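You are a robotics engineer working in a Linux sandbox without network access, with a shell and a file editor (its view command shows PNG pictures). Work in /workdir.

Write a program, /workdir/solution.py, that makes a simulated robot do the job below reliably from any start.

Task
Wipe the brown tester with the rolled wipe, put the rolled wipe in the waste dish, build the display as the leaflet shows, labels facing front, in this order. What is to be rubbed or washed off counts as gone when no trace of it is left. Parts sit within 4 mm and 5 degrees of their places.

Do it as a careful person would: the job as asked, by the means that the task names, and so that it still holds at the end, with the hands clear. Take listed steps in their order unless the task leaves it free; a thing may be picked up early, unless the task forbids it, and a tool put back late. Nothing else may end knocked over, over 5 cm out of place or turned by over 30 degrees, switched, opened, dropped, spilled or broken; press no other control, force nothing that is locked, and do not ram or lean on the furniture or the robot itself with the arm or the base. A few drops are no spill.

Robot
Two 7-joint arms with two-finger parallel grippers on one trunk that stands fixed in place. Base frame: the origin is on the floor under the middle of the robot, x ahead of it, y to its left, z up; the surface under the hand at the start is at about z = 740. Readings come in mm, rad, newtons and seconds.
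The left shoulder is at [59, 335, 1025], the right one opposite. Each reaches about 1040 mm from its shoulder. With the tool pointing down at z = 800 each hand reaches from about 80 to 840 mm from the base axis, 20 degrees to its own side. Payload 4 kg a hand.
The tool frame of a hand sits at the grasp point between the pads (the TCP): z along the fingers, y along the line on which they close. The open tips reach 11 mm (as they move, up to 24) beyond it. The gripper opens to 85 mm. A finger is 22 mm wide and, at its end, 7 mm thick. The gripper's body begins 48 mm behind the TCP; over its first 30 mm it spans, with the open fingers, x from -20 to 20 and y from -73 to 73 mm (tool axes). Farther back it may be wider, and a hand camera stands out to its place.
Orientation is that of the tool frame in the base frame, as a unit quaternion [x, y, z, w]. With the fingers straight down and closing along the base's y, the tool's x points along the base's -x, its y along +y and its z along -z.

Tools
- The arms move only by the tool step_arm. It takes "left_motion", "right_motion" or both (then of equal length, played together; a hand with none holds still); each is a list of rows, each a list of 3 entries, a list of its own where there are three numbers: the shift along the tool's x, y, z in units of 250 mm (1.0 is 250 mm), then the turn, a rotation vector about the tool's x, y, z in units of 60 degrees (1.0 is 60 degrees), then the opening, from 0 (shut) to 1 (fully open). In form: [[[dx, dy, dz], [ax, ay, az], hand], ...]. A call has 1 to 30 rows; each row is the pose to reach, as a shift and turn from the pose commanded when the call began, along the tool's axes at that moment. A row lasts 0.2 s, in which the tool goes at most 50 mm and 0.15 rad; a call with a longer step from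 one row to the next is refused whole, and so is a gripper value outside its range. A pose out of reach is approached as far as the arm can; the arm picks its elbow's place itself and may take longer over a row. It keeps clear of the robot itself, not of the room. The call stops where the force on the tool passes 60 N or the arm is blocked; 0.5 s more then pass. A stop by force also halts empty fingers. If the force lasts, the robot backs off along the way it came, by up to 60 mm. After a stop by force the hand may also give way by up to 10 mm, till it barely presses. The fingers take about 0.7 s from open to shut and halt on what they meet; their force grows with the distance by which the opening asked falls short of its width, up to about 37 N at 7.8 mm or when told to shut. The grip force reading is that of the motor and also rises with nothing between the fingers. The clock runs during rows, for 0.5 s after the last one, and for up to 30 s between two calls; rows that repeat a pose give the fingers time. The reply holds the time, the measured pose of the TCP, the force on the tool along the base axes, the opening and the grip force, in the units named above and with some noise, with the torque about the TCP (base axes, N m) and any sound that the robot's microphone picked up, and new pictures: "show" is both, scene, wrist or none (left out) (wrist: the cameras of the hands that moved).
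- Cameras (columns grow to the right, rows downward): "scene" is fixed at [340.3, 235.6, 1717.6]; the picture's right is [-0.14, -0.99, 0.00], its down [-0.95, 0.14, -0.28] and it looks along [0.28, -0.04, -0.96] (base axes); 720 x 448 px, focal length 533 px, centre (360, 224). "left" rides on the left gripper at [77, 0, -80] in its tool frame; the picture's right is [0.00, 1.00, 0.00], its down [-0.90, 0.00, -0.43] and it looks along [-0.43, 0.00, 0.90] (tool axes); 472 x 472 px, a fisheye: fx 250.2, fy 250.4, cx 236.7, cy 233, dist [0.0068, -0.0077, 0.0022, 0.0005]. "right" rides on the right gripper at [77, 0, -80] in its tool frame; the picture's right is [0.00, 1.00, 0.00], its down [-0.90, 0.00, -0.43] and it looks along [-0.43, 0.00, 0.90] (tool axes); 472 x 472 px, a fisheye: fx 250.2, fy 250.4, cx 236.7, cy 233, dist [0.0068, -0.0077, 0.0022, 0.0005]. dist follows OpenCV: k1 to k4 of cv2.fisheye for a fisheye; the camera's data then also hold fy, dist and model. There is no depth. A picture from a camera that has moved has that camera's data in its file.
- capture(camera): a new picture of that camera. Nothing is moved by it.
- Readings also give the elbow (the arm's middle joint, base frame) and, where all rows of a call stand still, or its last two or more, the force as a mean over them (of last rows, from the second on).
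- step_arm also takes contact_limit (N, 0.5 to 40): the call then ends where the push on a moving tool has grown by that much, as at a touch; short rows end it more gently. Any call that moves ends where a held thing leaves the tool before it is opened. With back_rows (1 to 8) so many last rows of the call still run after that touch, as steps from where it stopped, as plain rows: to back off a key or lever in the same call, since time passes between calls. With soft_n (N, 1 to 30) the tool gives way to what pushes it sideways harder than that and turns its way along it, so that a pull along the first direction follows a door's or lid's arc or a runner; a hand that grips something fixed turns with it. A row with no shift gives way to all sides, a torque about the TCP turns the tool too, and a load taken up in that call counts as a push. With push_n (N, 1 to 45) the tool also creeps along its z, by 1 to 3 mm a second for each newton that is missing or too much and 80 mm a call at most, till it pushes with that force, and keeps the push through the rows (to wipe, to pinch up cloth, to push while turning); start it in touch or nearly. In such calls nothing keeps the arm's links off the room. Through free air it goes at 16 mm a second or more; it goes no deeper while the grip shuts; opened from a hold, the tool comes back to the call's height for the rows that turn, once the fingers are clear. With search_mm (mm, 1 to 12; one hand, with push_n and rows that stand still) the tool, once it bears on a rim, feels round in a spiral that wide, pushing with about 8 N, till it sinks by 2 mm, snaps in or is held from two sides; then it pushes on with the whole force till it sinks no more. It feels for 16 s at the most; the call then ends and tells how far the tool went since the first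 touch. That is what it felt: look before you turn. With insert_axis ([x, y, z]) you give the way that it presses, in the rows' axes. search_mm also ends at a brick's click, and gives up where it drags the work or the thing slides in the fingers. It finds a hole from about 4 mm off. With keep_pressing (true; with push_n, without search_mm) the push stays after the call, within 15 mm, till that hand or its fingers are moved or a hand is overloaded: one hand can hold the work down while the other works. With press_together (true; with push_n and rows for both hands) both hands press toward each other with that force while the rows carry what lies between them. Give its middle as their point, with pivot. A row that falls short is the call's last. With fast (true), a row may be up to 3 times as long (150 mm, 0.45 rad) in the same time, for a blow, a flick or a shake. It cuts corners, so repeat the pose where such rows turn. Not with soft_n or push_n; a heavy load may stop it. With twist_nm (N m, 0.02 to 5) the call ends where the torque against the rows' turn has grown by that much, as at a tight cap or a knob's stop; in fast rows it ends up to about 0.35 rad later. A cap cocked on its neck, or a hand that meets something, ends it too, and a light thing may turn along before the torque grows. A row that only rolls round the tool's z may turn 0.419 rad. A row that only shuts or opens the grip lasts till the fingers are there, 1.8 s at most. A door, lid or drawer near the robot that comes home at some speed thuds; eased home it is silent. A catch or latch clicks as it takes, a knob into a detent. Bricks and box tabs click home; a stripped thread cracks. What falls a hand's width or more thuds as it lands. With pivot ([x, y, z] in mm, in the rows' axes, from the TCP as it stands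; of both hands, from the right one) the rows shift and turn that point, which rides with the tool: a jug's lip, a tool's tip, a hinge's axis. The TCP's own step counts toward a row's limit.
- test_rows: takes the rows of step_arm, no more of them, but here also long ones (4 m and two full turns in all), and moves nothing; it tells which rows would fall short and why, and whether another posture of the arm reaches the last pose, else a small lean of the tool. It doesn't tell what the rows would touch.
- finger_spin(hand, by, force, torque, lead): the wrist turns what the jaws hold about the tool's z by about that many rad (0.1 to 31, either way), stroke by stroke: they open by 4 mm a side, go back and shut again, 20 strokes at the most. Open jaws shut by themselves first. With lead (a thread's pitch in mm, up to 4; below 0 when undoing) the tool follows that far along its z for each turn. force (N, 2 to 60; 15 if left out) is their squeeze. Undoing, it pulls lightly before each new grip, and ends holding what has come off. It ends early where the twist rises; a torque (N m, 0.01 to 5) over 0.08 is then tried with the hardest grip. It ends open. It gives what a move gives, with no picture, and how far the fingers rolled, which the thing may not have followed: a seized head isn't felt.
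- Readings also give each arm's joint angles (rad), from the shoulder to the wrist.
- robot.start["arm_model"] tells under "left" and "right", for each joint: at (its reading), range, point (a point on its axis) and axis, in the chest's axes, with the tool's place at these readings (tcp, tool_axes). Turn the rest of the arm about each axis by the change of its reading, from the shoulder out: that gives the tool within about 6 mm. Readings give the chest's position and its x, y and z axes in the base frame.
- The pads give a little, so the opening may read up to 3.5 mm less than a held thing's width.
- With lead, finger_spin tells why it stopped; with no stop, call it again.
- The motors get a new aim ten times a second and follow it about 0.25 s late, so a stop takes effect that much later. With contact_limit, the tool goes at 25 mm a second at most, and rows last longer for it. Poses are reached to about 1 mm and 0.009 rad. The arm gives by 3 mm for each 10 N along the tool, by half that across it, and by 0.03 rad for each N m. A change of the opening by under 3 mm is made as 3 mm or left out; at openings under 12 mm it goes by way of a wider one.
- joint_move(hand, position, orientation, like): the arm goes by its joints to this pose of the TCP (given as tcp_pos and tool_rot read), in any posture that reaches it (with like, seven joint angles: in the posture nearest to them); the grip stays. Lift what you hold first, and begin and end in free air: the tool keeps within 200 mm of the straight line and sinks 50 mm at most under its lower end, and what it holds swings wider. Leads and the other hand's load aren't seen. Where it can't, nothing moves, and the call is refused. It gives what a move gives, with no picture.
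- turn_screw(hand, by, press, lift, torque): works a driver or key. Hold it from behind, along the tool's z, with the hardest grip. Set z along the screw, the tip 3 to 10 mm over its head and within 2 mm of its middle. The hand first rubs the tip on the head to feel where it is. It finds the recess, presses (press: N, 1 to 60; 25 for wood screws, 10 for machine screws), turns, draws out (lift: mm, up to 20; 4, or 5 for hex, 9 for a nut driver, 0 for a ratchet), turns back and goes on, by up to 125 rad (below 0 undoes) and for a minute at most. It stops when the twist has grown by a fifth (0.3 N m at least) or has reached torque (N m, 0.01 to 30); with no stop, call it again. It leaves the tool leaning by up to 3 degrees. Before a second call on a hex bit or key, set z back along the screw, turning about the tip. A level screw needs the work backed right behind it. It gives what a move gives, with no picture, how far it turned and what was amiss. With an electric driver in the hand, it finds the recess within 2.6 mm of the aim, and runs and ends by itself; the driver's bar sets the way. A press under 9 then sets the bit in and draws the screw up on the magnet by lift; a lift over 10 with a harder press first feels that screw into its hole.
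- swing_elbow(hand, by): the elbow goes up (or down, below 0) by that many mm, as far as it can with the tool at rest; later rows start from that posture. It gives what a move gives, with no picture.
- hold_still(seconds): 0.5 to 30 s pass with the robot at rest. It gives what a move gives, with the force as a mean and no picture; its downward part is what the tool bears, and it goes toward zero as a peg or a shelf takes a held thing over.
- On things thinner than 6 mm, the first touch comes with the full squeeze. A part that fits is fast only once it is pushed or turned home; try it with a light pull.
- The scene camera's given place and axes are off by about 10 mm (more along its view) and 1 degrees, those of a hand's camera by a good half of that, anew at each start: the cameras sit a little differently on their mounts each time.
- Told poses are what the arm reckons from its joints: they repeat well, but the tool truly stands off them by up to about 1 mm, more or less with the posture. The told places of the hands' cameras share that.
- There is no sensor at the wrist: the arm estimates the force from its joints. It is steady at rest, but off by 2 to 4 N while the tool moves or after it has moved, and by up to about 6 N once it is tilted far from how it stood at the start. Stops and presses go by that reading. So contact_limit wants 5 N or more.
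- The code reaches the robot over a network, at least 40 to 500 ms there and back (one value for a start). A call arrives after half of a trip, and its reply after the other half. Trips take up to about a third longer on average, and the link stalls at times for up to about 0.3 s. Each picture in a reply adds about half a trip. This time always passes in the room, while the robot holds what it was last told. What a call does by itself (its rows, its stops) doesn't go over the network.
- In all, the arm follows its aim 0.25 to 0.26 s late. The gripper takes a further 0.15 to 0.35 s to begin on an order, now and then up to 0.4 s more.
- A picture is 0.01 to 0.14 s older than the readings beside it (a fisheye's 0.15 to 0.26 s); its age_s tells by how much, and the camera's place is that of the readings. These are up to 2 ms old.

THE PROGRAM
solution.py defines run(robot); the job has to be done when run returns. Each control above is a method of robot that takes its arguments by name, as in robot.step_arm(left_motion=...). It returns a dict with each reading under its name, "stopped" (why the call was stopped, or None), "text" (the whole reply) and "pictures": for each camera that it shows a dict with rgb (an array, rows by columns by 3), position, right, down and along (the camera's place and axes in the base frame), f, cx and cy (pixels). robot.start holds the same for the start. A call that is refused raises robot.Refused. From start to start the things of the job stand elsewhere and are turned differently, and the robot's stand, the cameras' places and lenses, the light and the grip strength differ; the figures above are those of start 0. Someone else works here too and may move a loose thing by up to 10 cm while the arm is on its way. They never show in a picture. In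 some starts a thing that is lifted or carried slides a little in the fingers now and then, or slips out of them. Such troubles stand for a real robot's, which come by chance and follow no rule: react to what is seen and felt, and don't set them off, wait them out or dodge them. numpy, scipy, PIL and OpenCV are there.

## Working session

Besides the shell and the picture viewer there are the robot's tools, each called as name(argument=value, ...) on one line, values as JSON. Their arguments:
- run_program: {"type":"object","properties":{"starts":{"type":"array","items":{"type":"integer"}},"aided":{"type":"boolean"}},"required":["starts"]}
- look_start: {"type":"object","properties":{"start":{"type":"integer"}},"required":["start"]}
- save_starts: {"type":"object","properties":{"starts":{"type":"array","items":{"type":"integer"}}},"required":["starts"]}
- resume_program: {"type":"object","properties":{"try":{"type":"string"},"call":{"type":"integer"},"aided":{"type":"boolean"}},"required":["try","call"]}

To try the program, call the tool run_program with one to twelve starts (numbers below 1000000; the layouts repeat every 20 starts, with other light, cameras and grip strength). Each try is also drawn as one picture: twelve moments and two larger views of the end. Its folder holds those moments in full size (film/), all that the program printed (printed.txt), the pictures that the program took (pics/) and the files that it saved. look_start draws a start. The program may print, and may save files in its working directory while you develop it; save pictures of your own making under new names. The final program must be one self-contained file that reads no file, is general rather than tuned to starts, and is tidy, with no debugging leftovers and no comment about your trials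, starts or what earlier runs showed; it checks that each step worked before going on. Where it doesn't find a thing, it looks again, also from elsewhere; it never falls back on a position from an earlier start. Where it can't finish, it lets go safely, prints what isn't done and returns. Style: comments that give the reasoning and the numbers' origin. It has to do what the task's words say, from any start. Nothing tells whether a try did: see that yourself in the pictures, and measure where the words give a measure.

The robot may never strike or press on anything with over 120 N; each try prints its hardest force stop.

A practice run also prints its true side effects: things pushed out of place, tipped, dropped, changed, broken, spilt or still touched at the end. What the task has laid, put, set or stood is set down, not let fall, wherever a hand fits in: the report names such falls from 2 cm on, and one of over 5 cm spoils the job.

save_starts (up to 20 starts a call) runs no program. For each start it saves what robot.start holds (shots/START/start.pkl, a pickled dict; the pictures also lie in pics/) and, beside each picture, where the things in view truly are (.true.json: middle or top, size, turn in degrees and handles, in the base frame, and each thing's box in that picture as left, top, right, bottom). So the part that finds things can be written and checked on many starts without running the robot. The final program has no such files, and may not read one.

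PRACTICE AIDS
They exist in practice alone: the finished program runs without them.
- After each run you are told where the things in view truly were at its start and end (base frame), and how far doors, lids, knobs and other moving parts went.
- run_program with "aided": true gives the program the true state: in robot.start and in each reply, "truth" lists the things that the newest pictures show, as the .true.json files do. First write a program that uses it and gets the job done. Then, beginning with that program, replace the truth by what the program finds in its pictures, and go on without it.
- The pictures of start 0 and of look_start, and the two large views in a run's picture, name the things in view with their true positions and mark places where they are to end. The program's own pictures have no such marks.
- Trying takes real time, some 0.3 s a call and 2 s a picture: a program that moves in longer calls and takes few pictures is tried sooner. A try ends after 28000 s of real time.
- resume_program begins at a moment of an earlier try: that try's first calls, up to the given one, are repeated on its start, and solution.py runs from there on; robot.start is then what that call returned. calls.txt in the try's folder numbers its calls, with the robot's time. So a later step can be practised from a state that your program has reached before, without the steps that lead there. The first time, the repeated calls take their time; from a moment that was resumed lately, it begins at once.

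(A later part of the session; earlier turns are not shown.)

```bash
cd /workdir; cat src/f_job.py
```

```text
# ---------------------------------------------------------------------------
# Grips.
# ---------------------------------------------------------------------------

PINCH = np.array([0, 0, 12.0])  # the middle of the pads, in tool axes
FINGERTIP = np.array([-11, 0, 24.0])  # the corner of the shut fingers that faces away from the camera


def tool_axes(yaw, tilt):
    """Fingers down, then tilted about the line on which they close."""
    return turn(Z, yaw) @ DOWN @ turn(Y, tilt)


class Grip:
    """The tool's pose in a thing's axes, the width gripped and the opening to come in with.

    The hand comes from the thing's top or, `end_on`, along its own fingers.
    `wobble` is how far the thing can tip toward a finger.
    """

    def __init__(self, point, R, width, play, cost=0, on_tool=PINCH, end_on=False, wobble=0.3):
        self.pose, self.width, self.opening = Pose(point - R @ on_tool, R), width, width + play
        self.cost, self.back, self.wobble = cost, -R[:, 2] if end_on else Z, wobble
        self.boxes = hand_boxes(self.opening) + WRIST_BOXES

    def backed(self, distance):
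        return self.pose + distance * self.back


def grips_for(shape):
    """Plates are taken by their faces, testers from above, and the wipe by a pinch of its top."""
    tilts = (0, 12, -12, 24, -24, 36, -36)
    if shape is WIPE:
        return [Grip(np.array([x, 0, 7]), tool_axes(yaw, tilt), 3, 35, (tilt / 35) ** 2, FINGERTIP)
                for x, yaw in ((-10, 0), (10, 180)) for tilt in (30, 42, 54)]
    if isinstance(shape, Plate):
        spots = {CHEEK: [(28, 92)], HEADER: [(x, 86) for x in (0, 25, -25, 50, -50)],
                 RAIL: [(x, 31) for x in (0, 25, -25)]}[shape]
        return [Grip(np.array([x, 0, z]), tool_axes(yaw, tilt), shape.thickness, 9.5, (x / 60) ** 2 + (tilt / 35) ** 2)
                for x, z in spots for yaw in (0, 180) for tilt in tilts]
    z = {TALL: 131, SHORT: 95}[shape]  # where the sides are parallel
    grips = [Grip(z * Z, tool_axes(yaw, tilt), shape.width(z, yaw), play, cost + (tilt / 35) ** 2)
             for yaw, play, cost in ((0, 18, 0.3), (90, 16, 0), (180, 18, 0.3), (270, 16, 0)) for tilt in tilts]
    # Aslant across its middle, a lying tester can be stood up by one hand.
    return grips + [Grip(68 * Z, tool_axes(yaw, tilt), shape.width(72, yaw), 20, (tilt / 35) ** 2, end_on=True)
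                    for yaw in (90, 270) for tilt in (45, -45, 58, -58)]


def loose_grips(shape):
    """Grips from all sides, for a thing that has fallen or is passed from hand to hand."""
    if isinstance(shape, Oval):
        return [Grip(z * Z, tool_axes(yaw, side * tilt), shape.width(z, yaw), play, end_on=True,
                     cost=((z - 55) / 50) ** 2 + 2 * np.sin(np.radians(2 * yaw)) ** 2 + 20 / play)
                for z in (25, 45, 70, shape.height - 15) for yaw in np.arange(0, 360, 22.5)
                for side in (1, -1) for tilt in (50, 70, 90, 110, 130) for play in (20, 8)]
    grips, middle = [], shape.face.mean(0)
    for point, tilt in itertools.product(shape.face[::5], range(0, 360, 30)):
        pair = [Grip(point, tool_axes(yaw, sign * tilt), shape.thickness, 14, np.linalg.norm(point - middle) / 60,
                     end_on=True) for yaw, sign in ((0, 1), (180, -1))]
        if clearance([pair[0].pose], [(Pose(), pair[0].boxes)], [(Pose(), shape.boxes)])[0] > 5:
            grips += pair
    # Lying flat, a plate is taken from edge to edge where it is narrow, with the fingertips as deep as it is thick.
    width, places = {CHEEK: (45, (-40,)), RAIL: (32, (0, 35, -35, 70, -70)), HEADER: (0, ())}[shape]
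    for x, side, yaw, tilt, spare in itertools.product(places, (90, -90), (0, 180), (0, 20, -20), (0.3, 1.5)):
        grips.append(Grip(np.array([x, 0, width / 2]), turn(X, side) @ tool_axes(yaw, tilt), width, 12,
                          abs(x) / 70 + abs(tilt) / 20 + spare, end_on=True, wobble=2,
                          on_tool=np.array([0, 0, finger_length(width) + 11 * np.tan(np.radians(abs(tilt)))
                                            + spare - shape.thickness / 2])))
    return grips


def fit_beside(grips, others):
    """What it costs to take a thing by each grip with other hands on it. Hands meet best at a right angle."""
    hands = [(other.pose, other.boxes) for other in others]
    costs = np.zeros(len(grips))
    for k, grip in enumerate(grips):
        angles = np.degrees([np.arccos(np.clip(grip.pose.R[:, 2] @ other.pose.R[:, 2], -1, 1)) for other in others])
        gap = clearance([grip.pose, grip.backed(30), grip.backed(60)], [(Pose(), grip.boxes)], hands, 20).min()
        costs[k] = (((angles - 90) / 40) ** 2).sum() + 3 * (1 - gap / 20) ** 2 if gap > 5 else np.inf
    return costs


# ---------------------------------------------------------------------------
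# Picking and placing.
# ---------------------------------------------------------------------------

EDGE_ON = (0.3, 2, 0.3, 2, 0.1, 2)  # seen from the hand above it, a plate shows only how it stands sideways
STRIP_X = 510  # between the table's edge and the base


class Builder(Finder):
    """Carries things from where they are to where they belong."""

    def __init__(self, robot):
        super().__init__(robot)
        self.doubts = []  # what was done but didn't pass its check
        self.failed = []  # tool poses at which a pick went wrong

    def insist(self, step, *arguments):
        """Runs a step, and again after whatever went wrong in it has been looked into."""
        trouble = None
        for _ in range(8):
            try:
                if trouble:
                    self.recover(trouble)
                return step(*arguments)
            except (Trouble, self.robot.Refused) as new_trouble:
                trouble = new_trouble
        raise Trouble(str(trouble))

    def recover(self, trouble):
        """Gets the hands out of contact, and finds what has gone missing."""
        if isinstance(trouble, Dropped):
            thing = trouble.thing
            thing.pose, thing.views = standing(*thing.pose.p[:2], TRAY, thing.pose.yaw), []
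        for arm in self.arms:
            gaps = self.gaps(arm, [arm.aim, arm.aim + 40 * Z])
            emptied = not arm.load and arm.gap < 5
            if emptied or gaps[0] < min(gaps[1], 12):
                self.lift(arm, 40)
            if emptied:  # only now, or the opening fingers would push what lies under them
                self.set_opening(arm, 30)
        if isinstance(trouble, NoWay):
            self.unwind(trouble.arm)
        if isinstance(trouble, NoGrip) and trouble.thing.has_fallen:
            self.make_room(trouble.thing)
        if isinstance(trouble, Moved) and not self.holder(trouble.thing):
            self.find_again(trouble.thing)

    def make_room(self, thing):
        """Takes away a tester that stands close to a fallen thing, or else drags that thing into the open."""
        def gap(tester, pose):
            return clearance([pose], [(Pose(), tester.shape.boxes)], [(thing.pose, thing.shape.boxes)], 80)[0]

        for tester in map(self.things.get, POCKETS):
            stops = [stop for stop in self.stops(tester) if gap(tester, stop.pose) > 70]
            if gap(tester, tester.pose) < 45 and stops and not tester.has_fallen and not self.is_seated(tester):
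                return self.carry(tester, stops)
        self.drag(thing)

    def way_out(self, thing):
        """Shifts along a free way that makes a fallen thing easier to grip; short, as the tray may be pushed along."""
        grips, options = loose_grips(thing.shape), []
        for bearing, distance in itertools.product(range(0, 360, 30), (30, 50)):
            shifts = np.linspace(0, distance, 6)[:, None] * turn(Z, bearing)[:, 0]
            poses = [thing.pose + shift for shift in shifts]
            gaps = clearance(poses, [(Pose(), thing.shape.boxes)], self.solids(skip=[thing]))
            x = poses[-1].at(thing.shape.boxes[0].mean(0))[0]
            if gaps.min() > min(gaps[0], 4) - 4 and x > STRIP_X - 15:
                cost = min(self.grip_costs(arm, thing, Seat(poses[-1]), grips).min() for arm in self.arms)
                options.append((min(cost, 20) + distance / 50 - gaps[-1] / 10 + abs(x - 620) / 100, shifts))
        if not options:
            raise Trouble(f"the {thing.name} is hemmed in")
        return min(options, key=lambda option: option[0])[1]

    def drag(self, thing):
        """Slides a fallen thing with the shut fingertips pressed on its middle."""
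        shifts, middle, options = self.way_out(thing), thing.pose.at(thing.shape.boxes[0].mean(0)), []
        for arm, camera_turn, lean in itertools.product(self.arms, range(0, 360, 30), (0, 15, 30)):
            R = arm.leaning(middle, camera_turn, lean)
            tool = Pose(middle - finger_length(0) * R[:, 2], R)
            rows = [tool + shift + rise * Z for shift in shifts for rise in (12, 70)]
            gap = clearance(rows, [(Pose(), hand_boxes(0) + WRIST_BOXES)], self.solids(skip=[thing]), 20).min()
            if gap > 3 and not arm.load and np.isfinite(arm.strain(rows)).all():
                options.append((arm.strain(rows).max() + lean / 30 + 3 * (1 - gap / 20) ** 2, arm, tool))
        if not options:
            raise Trouble(f"no hand gets at the {thing.name}")
        _, arm, tool = min(options, key=lambda option: option[0])
        self.park(self.other(arm))
        arm.opening = 0
        self.travel(arm, tool + 70 * Z)
        if self.move(arm, tool + -5 * Z, 8, contact_limit=7):
            self.move(arm, arm.aim + shifts[-1] + -1.5 * Z, 6)
            thing.pose += shifts[-1]
        self.lift(arm, 60)

    def grip_costs(self, arm, thing, seat, grips):
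        """How awkward each grip is with the thing at that seat; infinite where it won't do."""
        tools = [seat.pose * grip.pose for grip in grips]
        costs = np.maximum(arm.strain(tools), arm.strain([tool + seat.hover for tool in tools]))
        costs += [grip.cost / 2 if tool.R[2, 2] < -0.4 else np.inf for grip, tool in zip(grips, tools)]
        solids = [(Pose(), self.room), *self.solids(skip=[thing, arm.load, self.other(arm).load])]
        for k in np.isfinite(costs).nonzero()[0]:
            gap = clearance([tools[k], seat.pose * grips[k].backed(25)], [(Pose(), grips[k].boxes)], solids, 14).min()
            costs[k] += 3 * (1 - gap / 14) ** 2 if gap > 1.5 else np.inf
        return costs

    def pick_costs(self, arm, thing, grips):
        """The same where the thing now is, with a surcharge on grips like those that have failed."""
        costs = self.grip_costs(arm, thing, Seat(thing.pose), grips)
        for tool in self.failed:
            offsets = np.array([tool.offset(thing.pose * grip.pose) for grip in grips]) / np.repeat((15, 0.3), 3)
            costs += 2 * np.exp(-(offsets ** 2).sum(1))
        return costs

    def stops(self, thing):
        """Free places to stand a tester: the strip of table before the base, and the testers' first places."""
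        if not isinstance(thing.shape, Oval):
            return []
        middle = self.things["base"].pose.p[1]
        points = [(STRIP_X, middle + shift, TABLE) for shift in (0, 70, -70)] + self.homes
        poses = [standing(*point, yaw) for point in points for yaw in range(0, 360, 30)]
        gaps = clearance(poses, [(Pose(), thing.shape.boxes)], self.solids(skip=[thing]))
        return [Seat(pose) for pose, gap in zip(poses, gaps) if gap > 10]

    def plan(self, thing, seats):
        """The arm, the grip and the seat for the next carry of a thing toward one of some seats.

        Where no grip serves at both ends, a tester is first stood elsewhere to be gripped
        anew. Failing that, the thing is taken any way, to be handed over; then there is no seat.
        """
        grips, arms = grips_for(thing.shape), [arm for arm in self.arms if not arm.load]

        def costs_at(seat):
            return np.array([self.grip_costs(arm, thing, seat, grips) for arm in arms])

        here, there = np.array([self.pick_costs(arm, thing, grips) for arm in arms]), list(map(costs_at, seats))
        options = [((here + costs).min() + np.linalg.norm(seat.pose.p - thing.pose.p) / 500, here + costs, grips, seat)
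                   for costs, seat in zip(there, seats)]
        if min(option[0] for option in options) > 4 and np.isfinite(here).any():
            for stop in self.stops(thing):
                between = costs_at(stop)
                cost = (here + between).min() + (between + np.min(there, 0)).min() + 3
                options.append((cost, here + between, grips, stop))
        if min(option[0] for option in options) > (7 if thing.has_fallen else 12) and len(arms) == 2:
            loose = loose_grips(thing.shape)
            costs = np.array([self.pick_costs(arm, thing, loose) for arm in arms])
            options.append((costs.min() + 6, costs, loose, None))
        cost, costs, grips, seat = min(options, key=lambda option: option[0])
        if np.isinf(cost):
            raise NoGrip(thing)
        arm, grip = np.unravel_index(costs.argmin(), costs.shape)
        return arms[arm], grips[grip], seat

    def sighted(self, arm, thing):
        """Whether the arm's own camera finds the thing before its fingers."""
        slotted = isinstance(thing.shape, Plate) and thing.spread is SLOTTED
        if slotted:
            thing.views = []  # it may rock in its holder
        return self.refit(thing, [self.snap(arm)], EDGE_ON if slotted else None)

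    def grasp(self, arm, thing, grip):
        """Looks from 60 mm off and again before the fingers shut, in case the thing was moved."""
        arm.opening, start = grip.opening, arm.within_reach(thing.pose * grip.backed(60))
        self.travel(arm, start)
        if (self.sighted(arm, thing) and not self.move(arm, thing.pose * grip.pose, 20, contact_limit=12)
                and self.sighted(arm, thing)):
            self.settle(arm, thing.pose * grip.pose)
            self.set_opening(arm, 0)
            if max(grip.width - 4.5, grip.width / 2) < arm.gap < grip.width + 3:  # the pads give by up to 3.5 mm
                arm.load, arm.hold, arm.grip = thing, grip.pose.inverse(), grip
                return
            self.set_opening(arm, grip.opening)
        self.move(arm, start, 15)
        raise Moved(thing)

    def pick(self, arm, thing, grip, rise):
        self.park(self.other(arm))
        self.failed.append(thing.pose * grip.pose)
        self.grasp(arm, thing, grip)
        self.failed.pop()
        way = Z if thing.has_fallen else thing.pose.R[:, 2]  # a plate leans in its holder
        self.move(arm, arm.within_reach(arm.aim + rise * way), rise / 3.5)

    def release(self, arm, opening=None):
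        way, arm.load = arm.load.pose.R @ arm.grip.back, None
        self.set_opening(arm, opening or arm.grip.opening)
        self.lift(arm, 60, way)

    def meeting(self, giver, grip):
        """Where to hold a load for the other hand's grip, and its cost: the hands form a V over the table."""
        taker, held = self.other(giver), giver.hold.inverse()
        a, b = held.R[:, 2], grip.pose.R[:, 2]
        down, across = unit(a + b), unit(b - a) * giver.side
        level = np.array([np.cross(down, across), across, -down])
        turns = [turn(Z, yaw) @ turn(Y, pitch) @ turn(X, roll) @ level for yaw, pitch, roll in
                 itertools.product(range(-40, 41, 20), (0, -25, -50), (0, 20, -20))]
        points = itertools.product((520, 580), (-60, 60, 180), (920, 980, 1040))
        poses = [Pose(point - R @ (held.p + grip.pose.p) / 2, R) for point in points for R in turns]
        costs = np.array([(pose.p[2] - TABLE) / 300 for pose in poses])
        for arm, tool in ((giver, held), (taker, grip.pose), (taker, grip.backed(60))):
            costs += arm.strain([pose * tool for pose in poses])
        body = [(Pose(), giver.load.shape.boxes), (held, giver.grip.boxes), (grip.backed(30), grip.boxes)]
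        gaps = clearance(poses, body, [(Pose(), self.room), *self.solids(skip=[giver.load])], 50)
        costs += np.where(gaps > 25, 1 - gaps / 50, np.inf)
        return costs.min(), poses[costs.argmin()]

    def hand_over(self, giver, seats):
        """Passes a load to the other hand: to a grip that serves, or else to one that leaves room for such a grip."""
        thing, taker = giver.load, self.other(giver)
        grips = grips_for(thing.shape)
        serving = {arm: np.min([self.grip_costs(arm, thing, seat, grips) for seat in seats], 0) for arm in self.arms}
        costs = serving[taker] + fit_beside(grips, [giver.grip])
        if np.isinf(costs.min()):
            grips, last = loose_grips(thing.shape), grips[serving[giver].argmin()]
            costs = fit_beside(grips, [giver.grip, last]) + [grip.cost + 9 * (grip.wobble > 1) for grip in grips]
        choices = [(*self.meeting(giver, grips[k]), k) for k in np.argsort(costs)[:12]]
        cost, pose, k = min(choices, key=lambda choice: choice[0] + costs[choice[2]])
        if taker.load or np.isinf(cost + costs[k]):
            raise Trouble(f"the {thing.name} can't be handed over")
        self.park(taker)
        self.travel(giver, pose * giver.hold.inverse())
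        thing.spread = LYING
        self.measure_hold(giver)
        self.grasp(taker, thing, grips[k])
        self.release(giver)
        self.park(giver)

    def anchored(self, view):
        """The view, shifted by the mm or so that it takes to agree with the base's known place."""
        base = self.things["base"]
        fit = Fit(BASE, base.pose, [view], (2, 2, 1, 0.2, 0.2, 0.2), self.solids(skip=[base]))
        if fit.count > 80 and fit.support > 0.32:
            view.told = base.pose * fit.pose.inverse() * view.told
        elif fit.count > 200 and fit.support < base.least_support:
            raise Moved(base)
        return view

    def side_view(self, arm, thing):
        """A plate is seen by its face, a tester from the front; both from a little to the arm's own side."""
        if isinstance(thing.shape, Oval):
            points = thing.shape.skin[::6, ::12].reshape(-1, 3)
            return self.look(arm, thing, thing.pose.at(points), 180 - 45 * arm.side, 30, 270)
        normal = thing.pose.R[:, 1] * -np.sign(thing.pose.R[:, 1] @ (1, -arm.side, 0))
        swing, elevation = (20, 35) if thing.shape is CHEEK else (-20, 22)
        points = thing.shape.edges[0]
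        return self.look(arm, thing, thing.pose.at(points), azimuth(normal) + swing * arm.side, elevation, 260)

    def two_views(self, arm, thing):
        """Pictures of a thing that is in or under a hand: one of each hand, if the other one gets there."""
        views, thing.views = [], []
        with contextlib.suppress(NoWay):
            views.append(self.side_view(self.other(arm), thing))
        return [self.anchored(view) for view in [*views, self.snap(arm)]]

    def gauge(self, arm, views):
        """The load's pose as the pictures show it. Between the pads it can swing, and slide by their length."""
        thing, wobble, closing = arm.load, arm.grip.wobble, np.abs(arm.hold.R[1])  # the fingers' line, in its axes
        # A plate lies flat against the pads, so its yaw is the tool's; a tester can roll between them.
        turning = wobble, wobble, 2.5 if isinstance(thing.shape, Oval) else 0.04
        spread = *(4 - 3.3 * closing), *(turning + 4 * closing)
        solids, pinch, line, fits = self.solids(skip=[thing]), arm.pose.at(PINCH), arm.pose.R[:, 1], []
        downhill = line[2] * line - Z
        for slide, swing in itertools.product(range(-7, 29, 7), range(-12, 13, 6)):
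            guess = (thing.pose + slide * downhill).turned(turn(line, swing), pinch)
            fit = Fit(thing.shape, guess, views, spread, solids, pivot=guess.local(pinch))
            fits.append((fit.support - 0.004 * (abs(slide) + abs(swing)), fit))  # in doubt it has stayed put
        _, fit = max(fits, key=lambda entry: entry[0])
        if fit.support < thing.least_support or fit.count < 20:
            thing.least_support *= 0.8
            raise Trouble(f"the {thing.name} is not seen well in the fingers")
        return fit.pose

    def measure_hold(self, arm):
        views = self.two_views(arm, arm.load)
        arm.load.pose, arm.load.views = self.gauge(arm, views), views
        arm.hold = arm.pose.inverse() * arm.load.pose

    def place(self, arm, seat):
        """Measures how the load sits in the fingers and lowers it into its seat by touch."""
        thing = arm.load

        def tool(*shift):
            return seat.pose * Pose(shift) * arm.hold.inverse()

        for x, y in ((0, 0), (0, 0), (1, 0.5), (-1, -0.5), (-1, 0.5), (1, -0.5), (2, 0), (-2, 0), (0, 1.5), (0, -1.5)):
            self.travel(arm, arm.within_reach(tool(0, 0, 0) + seat.hover))
            self.measure_hold(arm)
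            for rim, below in zip(seat.rims, (*seat.rims[1:], -12)):
                self.settle(arm, tool(x, y, rim + 4), 10)
                if self.move(arm, tool(x, y, below + 4), 8, contact_limit=8):
                    break
            if thing.shape in (HEADER, RAIL):
                self.measure_hold(arm)  # caught at one end, it swings in the fingers without being felt
            if thing.pose.p[2] < seat.pose.p[2] + 3.5 and thing.pose.tilt < 4:
                thing.spread = SLOTTED if isinstance(thing.shape, Plate) else STANDING
                return self.release(arm)
            self.move(arm, arm.aim + (seat.pose.p[2] + seat.rims[0] + 12 - thing.pose.p[2]) * Z, 10)
        raise Trouble(f"the {thing.name} won't go in")

    def seat_for(self, arm, seats):
        """The best seat for a load as it is held, or else a stop, or else none."""
        for choices in (seats, self.stops(arm.load)):
            costs = [self.grip_costs(arm, arm.load, seat, [arm.grip])[0] for seat in choices]
            if np.isfinite(costs).any():
                return choices[np.argmin(costs)]

    def carry(self, thing, seats):
        """Brings a thing to one of some seats. It is looked at once it stands."""
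        for other in [arm.load for arm in self.arms if arm.load not in (None, thing) and arm.load.shape in TINTS]:
            self.carry(other, self.stops(other))
        for _ in range(6):
            arm = self.holder(thing)
            if arm:
                seat = self.seat_for(arm, seats)
            else:
                arm, grip, seat = self.plan(thing, seats)
                self.pick(arm, thing, grip, 45 if thing.shape not in TINTS or thing.has_fallen else 28)
            if not seat:
                self.hand_over(arm, seats + self.stops(thing))
                continue
            self.place(arm, seat)
            lean = 0.2 if thing.shape is RAIL else 3  # too low for its lean to show; the notches keep it upright
            if not self.refit(thing, self.two_views(arm, thing), (3, 3, 3, lean, 3, 3) if seat.rims[0] else STANDING):
                raise Moved(thing)
            if seat in seats:
                return
        raise Trouble(f"the {thing.name} doesn't get to its place")

    def is_seated(self, thing, mm=4, degrees=5):
        goal, middle = self.things["base"].pose * SEATS[thing.name].pose, np.mean(thing.shape.boxes, (0, 1))
        return (np.linalg.norm(thing.pose.at(middle) - goal.at(middle)) < mm
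                and np.degrees(np.linalg.norm(goal.offset(thing.pose)[3:])) < degrees)

    def install(self, name):
        """Brings a part to its place in the display, and sets it again if it doesn't sit well."""
        thing, base = self.things[name], self.things["base"]
        for earlier in list(SEATS)[:list(SEATS).index(name)]:
            if self.things[earlier].has_fallen and not self.holder(thing):  # upset by a part that fell
                self.install(earlier)
        # The pictures tell a place to about 1 mm and 1.5 degrees, so at first less is allowed than the task does.
        for limits in ((3.4, 3.2), (4, 4), (4, 5)):
            if name in MARKS and not thing.facing and (thing.has_fallen or self.holder(thing)):
                self.carry(thing, self.stops(thing))
            if name in MARKS and not self.holder(thing):
                self.settle_label(thing)
            self.carry(thing, [SEATS[name].on(base.pose)])
            base.least_support = 0  # from now on the parts hide and shade too much of it to tell that it has moved
            if self.is_seated(thing, *limits):
                return
        self.doubts.append(f"the {name} may not sit in its place")

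    def review(self):
        """A last look at the whole display, from both sides."""
        parts, views = [self.things[name] for name in SEATS], []
        points = np.array([part.pose.at(np.mean(part.shape.boxes, (0, 1))) for part in parts])
        for arm in self.arms:
            self.park(self.other(arm))
            views += [self.anchored(self.look(arm, None, points, 180 - swing * arm.side, elevation, 300))
                      for swing, elevation in ((50, 35), (15, 50))]
        for part in parts:
            part.views = []
            if not self.refit(part, views, STANDING) or not self.is_seated(part):
                self.doubts.append(f"the {part.name} may not sit in its place")

    def let_go(self):
        """Sets down whatever is held and takes the hands away."""
        for arm in self.arms:
            with contextlib.suppress(Trouble, self.robot.Refused):
                if arm.load and self.stops(arm.load):
                    self.carry(arm.load, self.stops(arm.load))
            with contextlib.suppress(Trouble, self.robot.Refused):
                if arm.load:
                    self.move(arm, arm.aim + (TABLE - arm.load.pose.p[2]) * Z, contact_limit=8)
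                    self.release(arm)
        for arm in self.arms:
            with contextlib.suppress(Trouble, self.robot.Refused):
                self.park(arm)
```

```bash
cd /workdir; cat src/g_wipe.py src/h_run.py src/z_debug.py
```

```text
# ---------------------------------------------------------------------------
# Wiping. The right hand holds the brown tester, the left one the wipe.
# ---------------------------------------------------------------------------

# The tool in the axes of the spot that it rubs (z into the surface). It leans by 30 degrees,
# so that the corner of the fingertips, which the wipe covers, follows the tester's curves.
RUBBING = Pose(-turn(Y, 30) @ FINGERTIP, turn(Y, 30))
# For the lid the tester is held across its middle, nearly level so that the camera is clear of
# the left hand. For the sides it is held by its rounded top.
LID_GRIPS = [Grip(68 * Z, tool_axes(yaw, 78), SHORT.width(72, yaw), 20) for yaw in (90, 270)]
CAP_GRIPS = [Grip(104 * Z, tool_axes(yaw, 0), 53.5, 20, wobble=1.5) for yaw in (90, 270)]
SPINS = (-90, 0, 90, 180)  # narrow and wide sides in turn, within the last joint's range


def blueness(colours):
    return np.median(np.log(colours[..., 2] / colours[..., 0]))


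class Station:
    """A place on the strip of table to wipe at. The left hand works from the side of `bearing`."""

    def __init__(self, y, bearing):
        self.upright = standing(STRIP_X - 3, y, TABLE, bearing - 90)
        self.seats = [Seat(self.upright * standing(0, 0, 0, yaw)) for yaw in (0, 180)]
        # Leaning by 50 degrees toward the right hand, the tester offers its side to the left one.
        self.lean = self.upright.R @ turn(X, 50) @ turn(Z, -12)
        self.inward = self.lean @ turn(X, 90)
        self.waiting = self.on_lid(self.upright, -70) + 170 * Y
        self.watching = Pose(self.upright.p + 13 * Z, self.inward) * Pose((-100, 55, -90))

    @staticmethod
    def on_lid(tester, depth, across=0):
        """The left tool, leaning toward its own side, with its fingertips `depth` under the lid's top."""
        return Pose(tester.at((across, 0, SHORT.height - depth)), turn(Z, -90) @ DOWN) * RUBBING

    def holder(self, spin, hold):
        """The right tool, spun about its axis, such that the edge of the tester's foot rests on the table.

        Pressed on, the tester would swing between the fingers; the table stops that.
        """
        R = self.lean @ turn(Z, spin + 90) @ DOWN
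        foot = self.upright.p - (SHORT.skin @ (R @ hold.R)[2]).min() * Z
        return Pose(foot - R @ hold.p, R)

    def on_side(self, tester, z, depth):
        """The left tool, with its fingertips `depth` under the tester's skin at height z."""
        inward = self.inward[:, 2]
        radius = (SHORT.surface(max(z, 4), np.arange(0, 360, 5)) * FLAT @ (inward @ tester.R)).max()
        return Pose(tester.at((0, 0, z)) + (depth - radius) * inward, self.inward) * RUBBING


class Wiper(Builder):
    """Wipes the brown tester's lid and its four sides, and throws the wipe away."""

    station = None

    def station_cost(self, station):
        """Both arms work most easily near y = 120; what counts more is room for the hands and the tester."""
        hold = CAP_GRIPS[0].pose.inverse()
        holders = [station.holder(spin, hold) for spin in range(0, 360, 45)]
        rubbers = [station.on_side(holders[0] * hold, z, 0) for z in (0, 95)]
        solids = self.solids(skip=[self.things["brown"], self.left.load])
        gaps = [clearance(poses, body, solids) for poses, body in (
            ([station.upright * LID_GRIPS[0].pose, *holders], [(Pose(), hand_boxes(70) + WRIST_BOXES)]),
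            ([station.waiting, station.watching, *rubbers], [(Pose(), hand_boxes(4) + WRIST_BOXES)]),
            ([station.upright], [(Pose(), SHORT.boxes)]))]
        return abs(station.upright.p[1] - 120) / 50 + (np.maximum(1 - np.concatenate(gaps) / 25, 0) ** 2).sum() * 4

    def stand_at_station(self):
        """Brings the brown tester to a station unless it stands at one."""
        brown = self.things["brown"]
        if self.station and not self.holder(brown):
            offsets = np.abs([seat.pose.offset(brown.pose) for seat in self.station.seats])
            if (offsets < (6, 6, 3, 0.1, 0.1, 0.15)).all(1).any():
                return
        middle = self.things["base"].pose.p[1]
        stations = [Station(middle + shift, bearing) for shift in range(-100, 101, 20) for bearing in (52, 45, 59)]
        self.station = min(stations, key=self.station_cost)
        if not brown.has_fallen and not self.holder(brown):
            self.settle_label(brown)
        self.carry(brown, self.station.seats)

    def take_wipe(self):
        wipe, grips = self.things["wipe"], grips_for(WIPE)
        if not self.left.load:
            costs = self.pick_costs(self.left, wipe, grips)
            if np.isinf(costs.min()):
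                raise Trouble("the left hand can't get at the wipe")
            self.pick(self.left, wipe, grips[costs.argmin()], 60)
            self.left.hold = grips[0].pose.inverse()  # it is limp, and hangs alike from every pinch

    def hover(self, grips):
        """Brings the right hand over the tester, for that grip which has the camera toward the left hand."""
        brown = self.things["brown"]
        grip = max(grips, key=lambda grip: (brown.pose * grip.pose).R[:, 0] @ self.station.upright.R[:, 1])
        tool, self.right.opening = brown.pose * grip.pose + 60 * Z, grip.opening
        self.lean_into(self.right, tool, tool.p)
        return grip

    def hold_tester(self, grips):
        """With the wipe in the left hand, the right one takes hold of the tester at its station."""
        self.stand_at_station()
        self.take_wipe()
        self.travel(self.left, self.station.waiting)
        self.grasp(self.right, self.things["brown"], self.hover(grips))

    def touch(self, tool_at):
        """The depth at which the wipe bears on the tester; `tool_at` gives the left tool for a depth."""
        for _ in range(2):
            self.move(self.left, tool_at(-10), 15)
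            touched = self.move(self.left, tool_at(12), 2, contact_limit=7)
            depth = (self.left.pose.at(FINGERTIP) - tool_at(0).at(FINGERTIP)) @ (tool_at(1).p - tool_at(0).p)
            if touched and depth > -6:
                return depth
        raise Trouble("the wipe doesn't meet the tester where it should")

    def rub_lid(self, press):
        """Strokes across the lid, `press` mm deeper than the first touch."""
        left, brown = self.left, self.things["brown"]
        self.hold_tester(LID_GRIPS)
        above = Station.on_lid(brown.pose, -50)
        self.move(left, above)
        depth = self.touch(lambda depth: Station.on_lid(brown.pose, depth)) + press
        # The arm lags by a row, so each end of a stroke is given twice.
        strokes = [Station.on_lid(brown.pose, depth, across) for across in (20, 20, -20, -20) * 6 + (0,)]
        self.play({left: strokes + chain([strokes[-1], above, self.station.waiting])})
        self.release(self.right)

    def lid_is_clean(self):
        """Dust is matt. The highlights of a clean lid are 15 % brighter than the rest, those of a dusty one 7 %."""
        brown = self.things["brown"]
        self.hover(CAP_GRIPS)
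        view = self.snap(self.right)
        if not self.refit(brown, [view]):
            raise Moved(brown)
        points = level_grid(20, 11, SHORT.height - 1)
        points = points[np.linalg.norm(points[..., :2] / (20, 11), axis=-1) < 1]
        brightness = view.colours(view.project(brown.pose.at(points))).mean(-1)
        return np.percentile(brightness, 98) > 1.11 * np.median(brightness)

    def wipe_lid(self):
        for press in (0.5, 1.5):
            self.rub_lid(press)
            if self.lid_is_clean():
                return
        self.doubts.append("dust may be left on the brown tester's lid")

    def watch(self, spin):
        """The colours of the side that is up, by height (mm) and angle.

        The picture of a narrow side also tells how the tester sits in the fingers.
        """
        view = self.snap(self.left)
        pose = self.gauge(self.right, [view])
        if spin % 180:
            self.right.hold = self.right.pose.inverse() * pose
        middle = 90 * round(azimuth(pose.local(view.camera.p)) / 90)
        points = SHORT.surface(np.arange(100)[:, None], middle + np.arange(-30, 31, 3))
        return view.colours(view.project(pose.at(points))) + 1

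    def side_is_clean(self, spin, white):
        """Dust turns the brown grey. In blueness, clean skin is 0.58 or more under the label's white, dusty 0.46."""
        colours = self.watch(spin)
        label = 4 + np.diff(np.median(colours[4:19, :, 1], 1)).argmax()  # the height at which the label begins
        bands = ((8, 22), (30, 48), (56, 72), (82, 88)) if spin % 180 else ((label - 3, label - 1), (81, 87))
        return all(blueness(colours[low:high]) < white - 0.54 for low, high in bands)

    def rub_side(self, spin, press):
        """Strokes along one side, `press` mm deeper than the first touch."""
        left, right, station = self.left, self.right, self.station
        if spin % 180 == 0:  # between the table and the wipe the tester swings back into line with the fingers
            right.hold = right.hold.turned(turn(Y, np.degrees(np.arcsin(right.hold.R[0, 2]))), PINCH)
        holder = station.holder(spin, right.hold)
        tester = holder * right.hold
        self.play({right: straight(right.aim, holder, 8), left: straight(left.aim, station.on_side(tester, 30, -35))})
        depth = self.touch(lambda depth: station.on_side(tester, 30, depth)) + press
        top = 86 if spin % 180 else 95  # the right hand's fingers cover the narrow sides from z = 96 on
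        self.play({left: [station.on_side(tester, z, depth) for z in (0, 0, 32, 64, top, top, 64, 32) * 6]})
        if spin % 180:
            # Under the fingers there is no room for a stroke, so the tester is rolled under the wipe.
            angles = (0, 0) + (15, 30, 10, -10, -30, -15, 0) * 5
            holders = [holder * Pose(R=turn(Z, angle)) + 4 * Z for angle in angles]  # its foot clear of the table
            rubbers = [station.on_side(pose * right.hold, top, depth) for pose in holders]
            self.play({right: holders, left: [station.on_side(tester, 64, depth), *rubbers[1:]]})
        self.play({left: chain([left.aim, station.on_side(tester, 60, -35), station.watching])})
        self.lift(right, 20)

    def roll_to(self, spin, now):
        """Rolls the lifted tester from one spin to another; a row that only rolls may turn by 24 degrees."""
        angles = np.linspace(0, now - spin, abs(now - spin) // 22 + 2)
        self.play({self.right: [self.right.aim * Pose(R=turn(Z, angle)) for angle in angles[1:]]})

    def wipe_sides(self):
        left, right = self.arms
        self.hold_tester(CAP_GRIPS)
        self.lift(right, 30)
        tool = self.station.holder(0, right.hold) + 25 * Z
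        self.lean_into(right, tool, (tool * right.hold).p)
        self.travel(left, self.station.watching)
        white = blueness(self.watch(0)[20:32])  # the label's plain lower part
        for before, spin in zip((0, *SPINS), SPINS):
            self.roll_to(spin, before)
            if spin % 180:
                self.watch(spin)
            for press in (1.5, 2.5, 3.5):
                self.rub_side(spin, press)
                if self.side_is_clean(spin, white):
                    break
            else:
                self.doubts.append("dust may be left on a side of the brown tester")
        self.roll_to(0, SPINS[-1])
        self.move(right, self.station.holder(0, right.hold))

    def dish_is_filled(self, bearing):
        """The wipe's creases show: the log brightness changes by 0.028 a mm or more, on the bare floor by 0.015."""
        dish = self.things["dish"]
        view = self.look(self.left, dish, dish.pose.at(DISH.edges[0]), bearing, 70, 230)
        brightness = np.log(view.colours(view.project(dish.pose.at(level_grid(60, 20, 8)))).mean(-1) + 10)
        return np.hypot(*np.gradient(cv2.GaussianBlur(brightness, (0, 0), 1.5))).mean() > 0.021

    def discard_wipe(self):
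        left, dish, wipe = self.left, self.things["dish"], self.things["wipe"]
        self.take_wipe()
        if not self.refit(dish, [self.look(left, dish, dish.pose.at(DISH.edges[0]), 180, 65, 300)]):
            raise Moved(dish)
        seat, grips = Seat(dish.pose + 5 * Z, hover=(0, 0, 80)), grips_for(WIPE)
        grip = grips[self.grip_costs(left, dish, seat, grips).argmin()]
        self.travel(left, seat.pose * grip.backed(80))
        self.move(left, seat.pose * grip.pose, 20)
        left.hold, wipe.pose = grip.pose.inverse(), seat.pose
        self.release(left, 18)  # opened any wider, the fingers would wedge in the dish
        with contextlib.suppress(NoWay):
            if self.dish_is_filled(180) or self.dish_is_filled(120):
                return
        if self.relocate(wipe, self.look_around(left, wipe, dish.pose.p), 200, [wipe]):
            raise Trouble("the wipe fell beside the dish")
        self.doubts.append("the wipe was not seen in the dish")

    def put_aside(self):
        """The clean tester waits on the tray, with its label to the front."""
        brown, front = self.things["brown"], self.things["base"].pose.yaw
        if self.right.load:
            self.park(self.left)
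            self.lift(self.right, 25)
            self.carry(brown, [min(self.stops(brown), key=lambda stop: abs(wrap(stop.pose.yaw - front)) / 60
                                   + 2 * (stop.pose.p[2] == TABLE)
                                   + self.grip_costs(self.right, brown, stop, [self.right.grip])[0])])


def run(robot):
    job = Wiper(robot)
    steps = [("find the things", job.survey), ("wipe the brown tester's lid", job.wipe_lid),
             ("wipe the brown tester's sides", job.wipe_sides), ("put the wipe in the waste dish", job.discard_wipe),
             ("set the brown tester aside", job.put_aside),
             *((f"set the {name} in the display", job.install, name) for name in SEATS),
             ("check the display", job.review)]
    for done, (_, *step) in enumerate(steps):
        try:
            job.insist(*step)
        except Trouble as trouble:
            print(f"Stopped: {trouble}. Not done: {'; '.join(words for words, *_ in steps[done:])}.")
            break
    job.let_go()
    for doubt in job.doubts:
        print(f"Not confirmed: {doubt}.")


# ---- development only ----
import pickle, sys, traceback
_LOG, _PICS, _S = open("log.txt", "w"), [], {"t": 0, "n": 0, "truth": {}, "job": None, "snd": set()}
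np.set_printoptions(precision=1, suppress=True, linewidth=200)
def _log(*a): print("%6.1f #%d" % (_S["t"], _S["n"]), *a, file=_LOG, flush=True)
def _stack(): return [f.name for f in traceback.extract_stack()[:-2] if "solution" in f.filename and not f.name.startswith("_") and f.name != "run"]
def _pp(p): return "(%.1f %.1f %.1f y%.1f t%.1f)" % (*p.p, p.yaw, p.tilt)
def _d(a, b): return a.offset(b) * np.array([1, 1, 1, 57.3, 57.3, 57.3])
_call0 = Mover.call
def _call(self, control, **k):
    _S["job"] = self; _S["n"] += 1
    try: r = _call0(self, control, **k)
    except Dropped as e:
        _log("DROPPED", e.thing.name, "/".join(_stack()[-4:]), [a.pose.p for a in self.arms]); raise
    except self.robot.Refused as e:
        _S["n"] -= 1; _log("REFUSED", control, e); raise
    _S["t"] = r["time"]
    odd = [l for l in r["text"].split("\n") if not l.startswith(("time", "left_", "right_", "chest", "left joints", "right joints", "picture", "truth")) and l.strip()]
    if "show" not in k:
        hs = [a for a in self.arms if f"{a.name}_motion" in k or k.get("hand") == a.name]
        _log(" ", "/".join(_stack()[-3:-1]), control if control != "step_arm" else "", {q: v for q, v in k.items() if "motion" not in q and control == "step_arm"} or "",
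             *["%s%d %s o%.1f F%s q%s" % (a.name[0].upper(), len(k.get(f"{a.name}_motion", [])), a.pose.p, a.gap, a.force, a.joints) for a in hs], " | ".join(o[:260] for o in odd))
    tr = r.get("truth"); tr = tr.get("things", []) if isinstance(tr, dict) else tr or []
    _S["last_truth"] = tr
    for t in tr:
        if "centre" in t and "lid" not in t["name"] and "board" not in t["name"] and "cheek" not in t["name"]:
            old = _S["truth"].get(t["name"]); _S["truth"][t["name"]] = t
            if old and np.linalg.norm(np.subtract(old["centre"], t["centre"])) > 2.5 or old and abs(wrap(old.get("yaw", 0) - t.get("yaw", 0))) > 4:
                _log("    TRUTH", t["name"], old["centre"], old.get("yaw"), "->", t["centre"], t.get("yaw"), "tilt", t.get("tilt"))
    return r
Mover.call = _call
_snap0 = Finder.snap
def _snap(self, arm):
    v = _snap0(self, arm); st = _stack()
    _PICS.append(dict(v.lens, cam=arm.name, tag="/".join(st), t=_S["t"], n=_S["n"], told=(v.told.p, v.told.R), mount=(self.mounts[arm.name].p, self.mounts[arm.name].R),
                      hands=[(a.pose.p, a.pose.R, float(a.gap)) for a in (arm, self.other(arm))], things={n: (t.pose.p, t.pose.R) for n, t in self.things.items()}, truth=_S["last_truth"]))
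    v.k = len(_PICS) - 1; _log("  pic", v.k, arm.name); return v
Finder.snap = _snap
_fit0 = Fit.__init__
def _fit(self, shape, guess, views, *a, **k):
    _fit0(self, shape, guess, views, *a, **k); st = _stack()
    if st[-1] not in ("calibrate", "<listcomp>", "<genexpr>", "seek") and st[-1] != "gauge" and (st[-1] != "confirmed" or self.support > .36):
        nm = [n for n, v in globals().items() if v is shape]
        _log("  FIT", "/".join(st[-2:]), nm[0] if nm else "?", [v.k for v in views], "sup %.2f n %d" % (self.support, self.count), _pp(self.pose), "d", _d(guess, self.pose))
Fit.__init__ = _fit
def _sup(s, a, v, r):
    f = Fit.__new__(Fit); _fit0(f, a.load.shape, r, v, (.1,) * 6, s.solids(skip=[a.load]), (1,)); return f.support
def _trace(cls, name, show):
    f = getattr(cls, name)
    def _g(self, *a, **k):
        try: r = f(self, *a, **k)
        except Exception as e:
            _log("EXC in", name, type(e).__name__, e); raise
        s = show(self, r, *a, **k)
        if s: _log(name.upper(), s)
        return r
    setattr(cls, name, _g)
_trace(Finder, "survey", lambda s, r: "bias %s " % s.right.bias + " ".join(n + _pp(t.pose) for n, t in s.things.items()))
_trace(Finder, "seek", lambda s, r, *a, **k: " ".join(_pp(t.pose) for t in r) or "nothing")
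_trace(Finder, "find_again", lambda s, r, t: t.name + _pp(t.pose))
_trace(Finder, "read_label", lambda s, r, t, v: "%s %.2f yaw %.0f" % (t.name, t.facing, t.pose.yaw))
_trace(Builder, "plan", lambda s, r, t, g, *a, **k: "%s %s tilt %.0f width %.0f -> %s" % (t.name, r[0].name, 180 - r[1].pose.tilt, r[1].width, _pp(r[2].pose) if r[2] else "hand-over %s" % r[1].pose.p))
_trace(Builder, "gauge", lambda s, r, a, v: _PICS[v[0].k].update(fit=(r.p, r.R)) or "%s pic %d sup %.2f slide %s" % (a.load.name, v[0].k, _sup(s, a, v, r), _d(a.grip.pose, r.inverse() * a.pose)))
_trace(Builder, "is_seated", lambda s, r, t, *_: "INSPECT %s %s off %s" % (t.name, r, _d(s.things["base"].pose * SEATS[t.name].pose, t.pose)))
_trace(Builder, "install", lambda s, r, n, *a: n + " done")
_trace(Wiper, "touch", lambda s, r, *a: "depth %.1f" % r)
for _n in ("lid_is_clean", "side_is_clean", "dish_is_filled"): _trace(Wiper, _n, lambda s, r, *a: "CHECK %s" % r)
_trace(Finder, "relocate", lambda s, r, t, v, reach, *a: "%s %s %s %s" % (t.name, reach, r, _pp(t.pose)))
_trace(Wiper, "stand_at_station", lambda s, r: _pp(s.station.upright))
_trace(Builder, "hand_over", lambda s, r, g, *a: "%s to %s at %s" % (s.other(g).load.name, s.other(g).name, s.other(g).grip.pose.p))
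for _n in ("unwind", "drag", "wipe_lid", "wipe_sides", "discard_wipe", "put_aside", "review", "recover"): _trace(Wiper, _n, lambda *a, **k: "done")
_run0 = run
def run(robot):
    try: _run0(robot)
    except Exception:
        traceback.print_exc(file=_LOG); print(traceback.format_exc()[-90:])
    finally:
        _log("END"); pickle.dump(_PICS, open("pics.pkl", "wb"))
```

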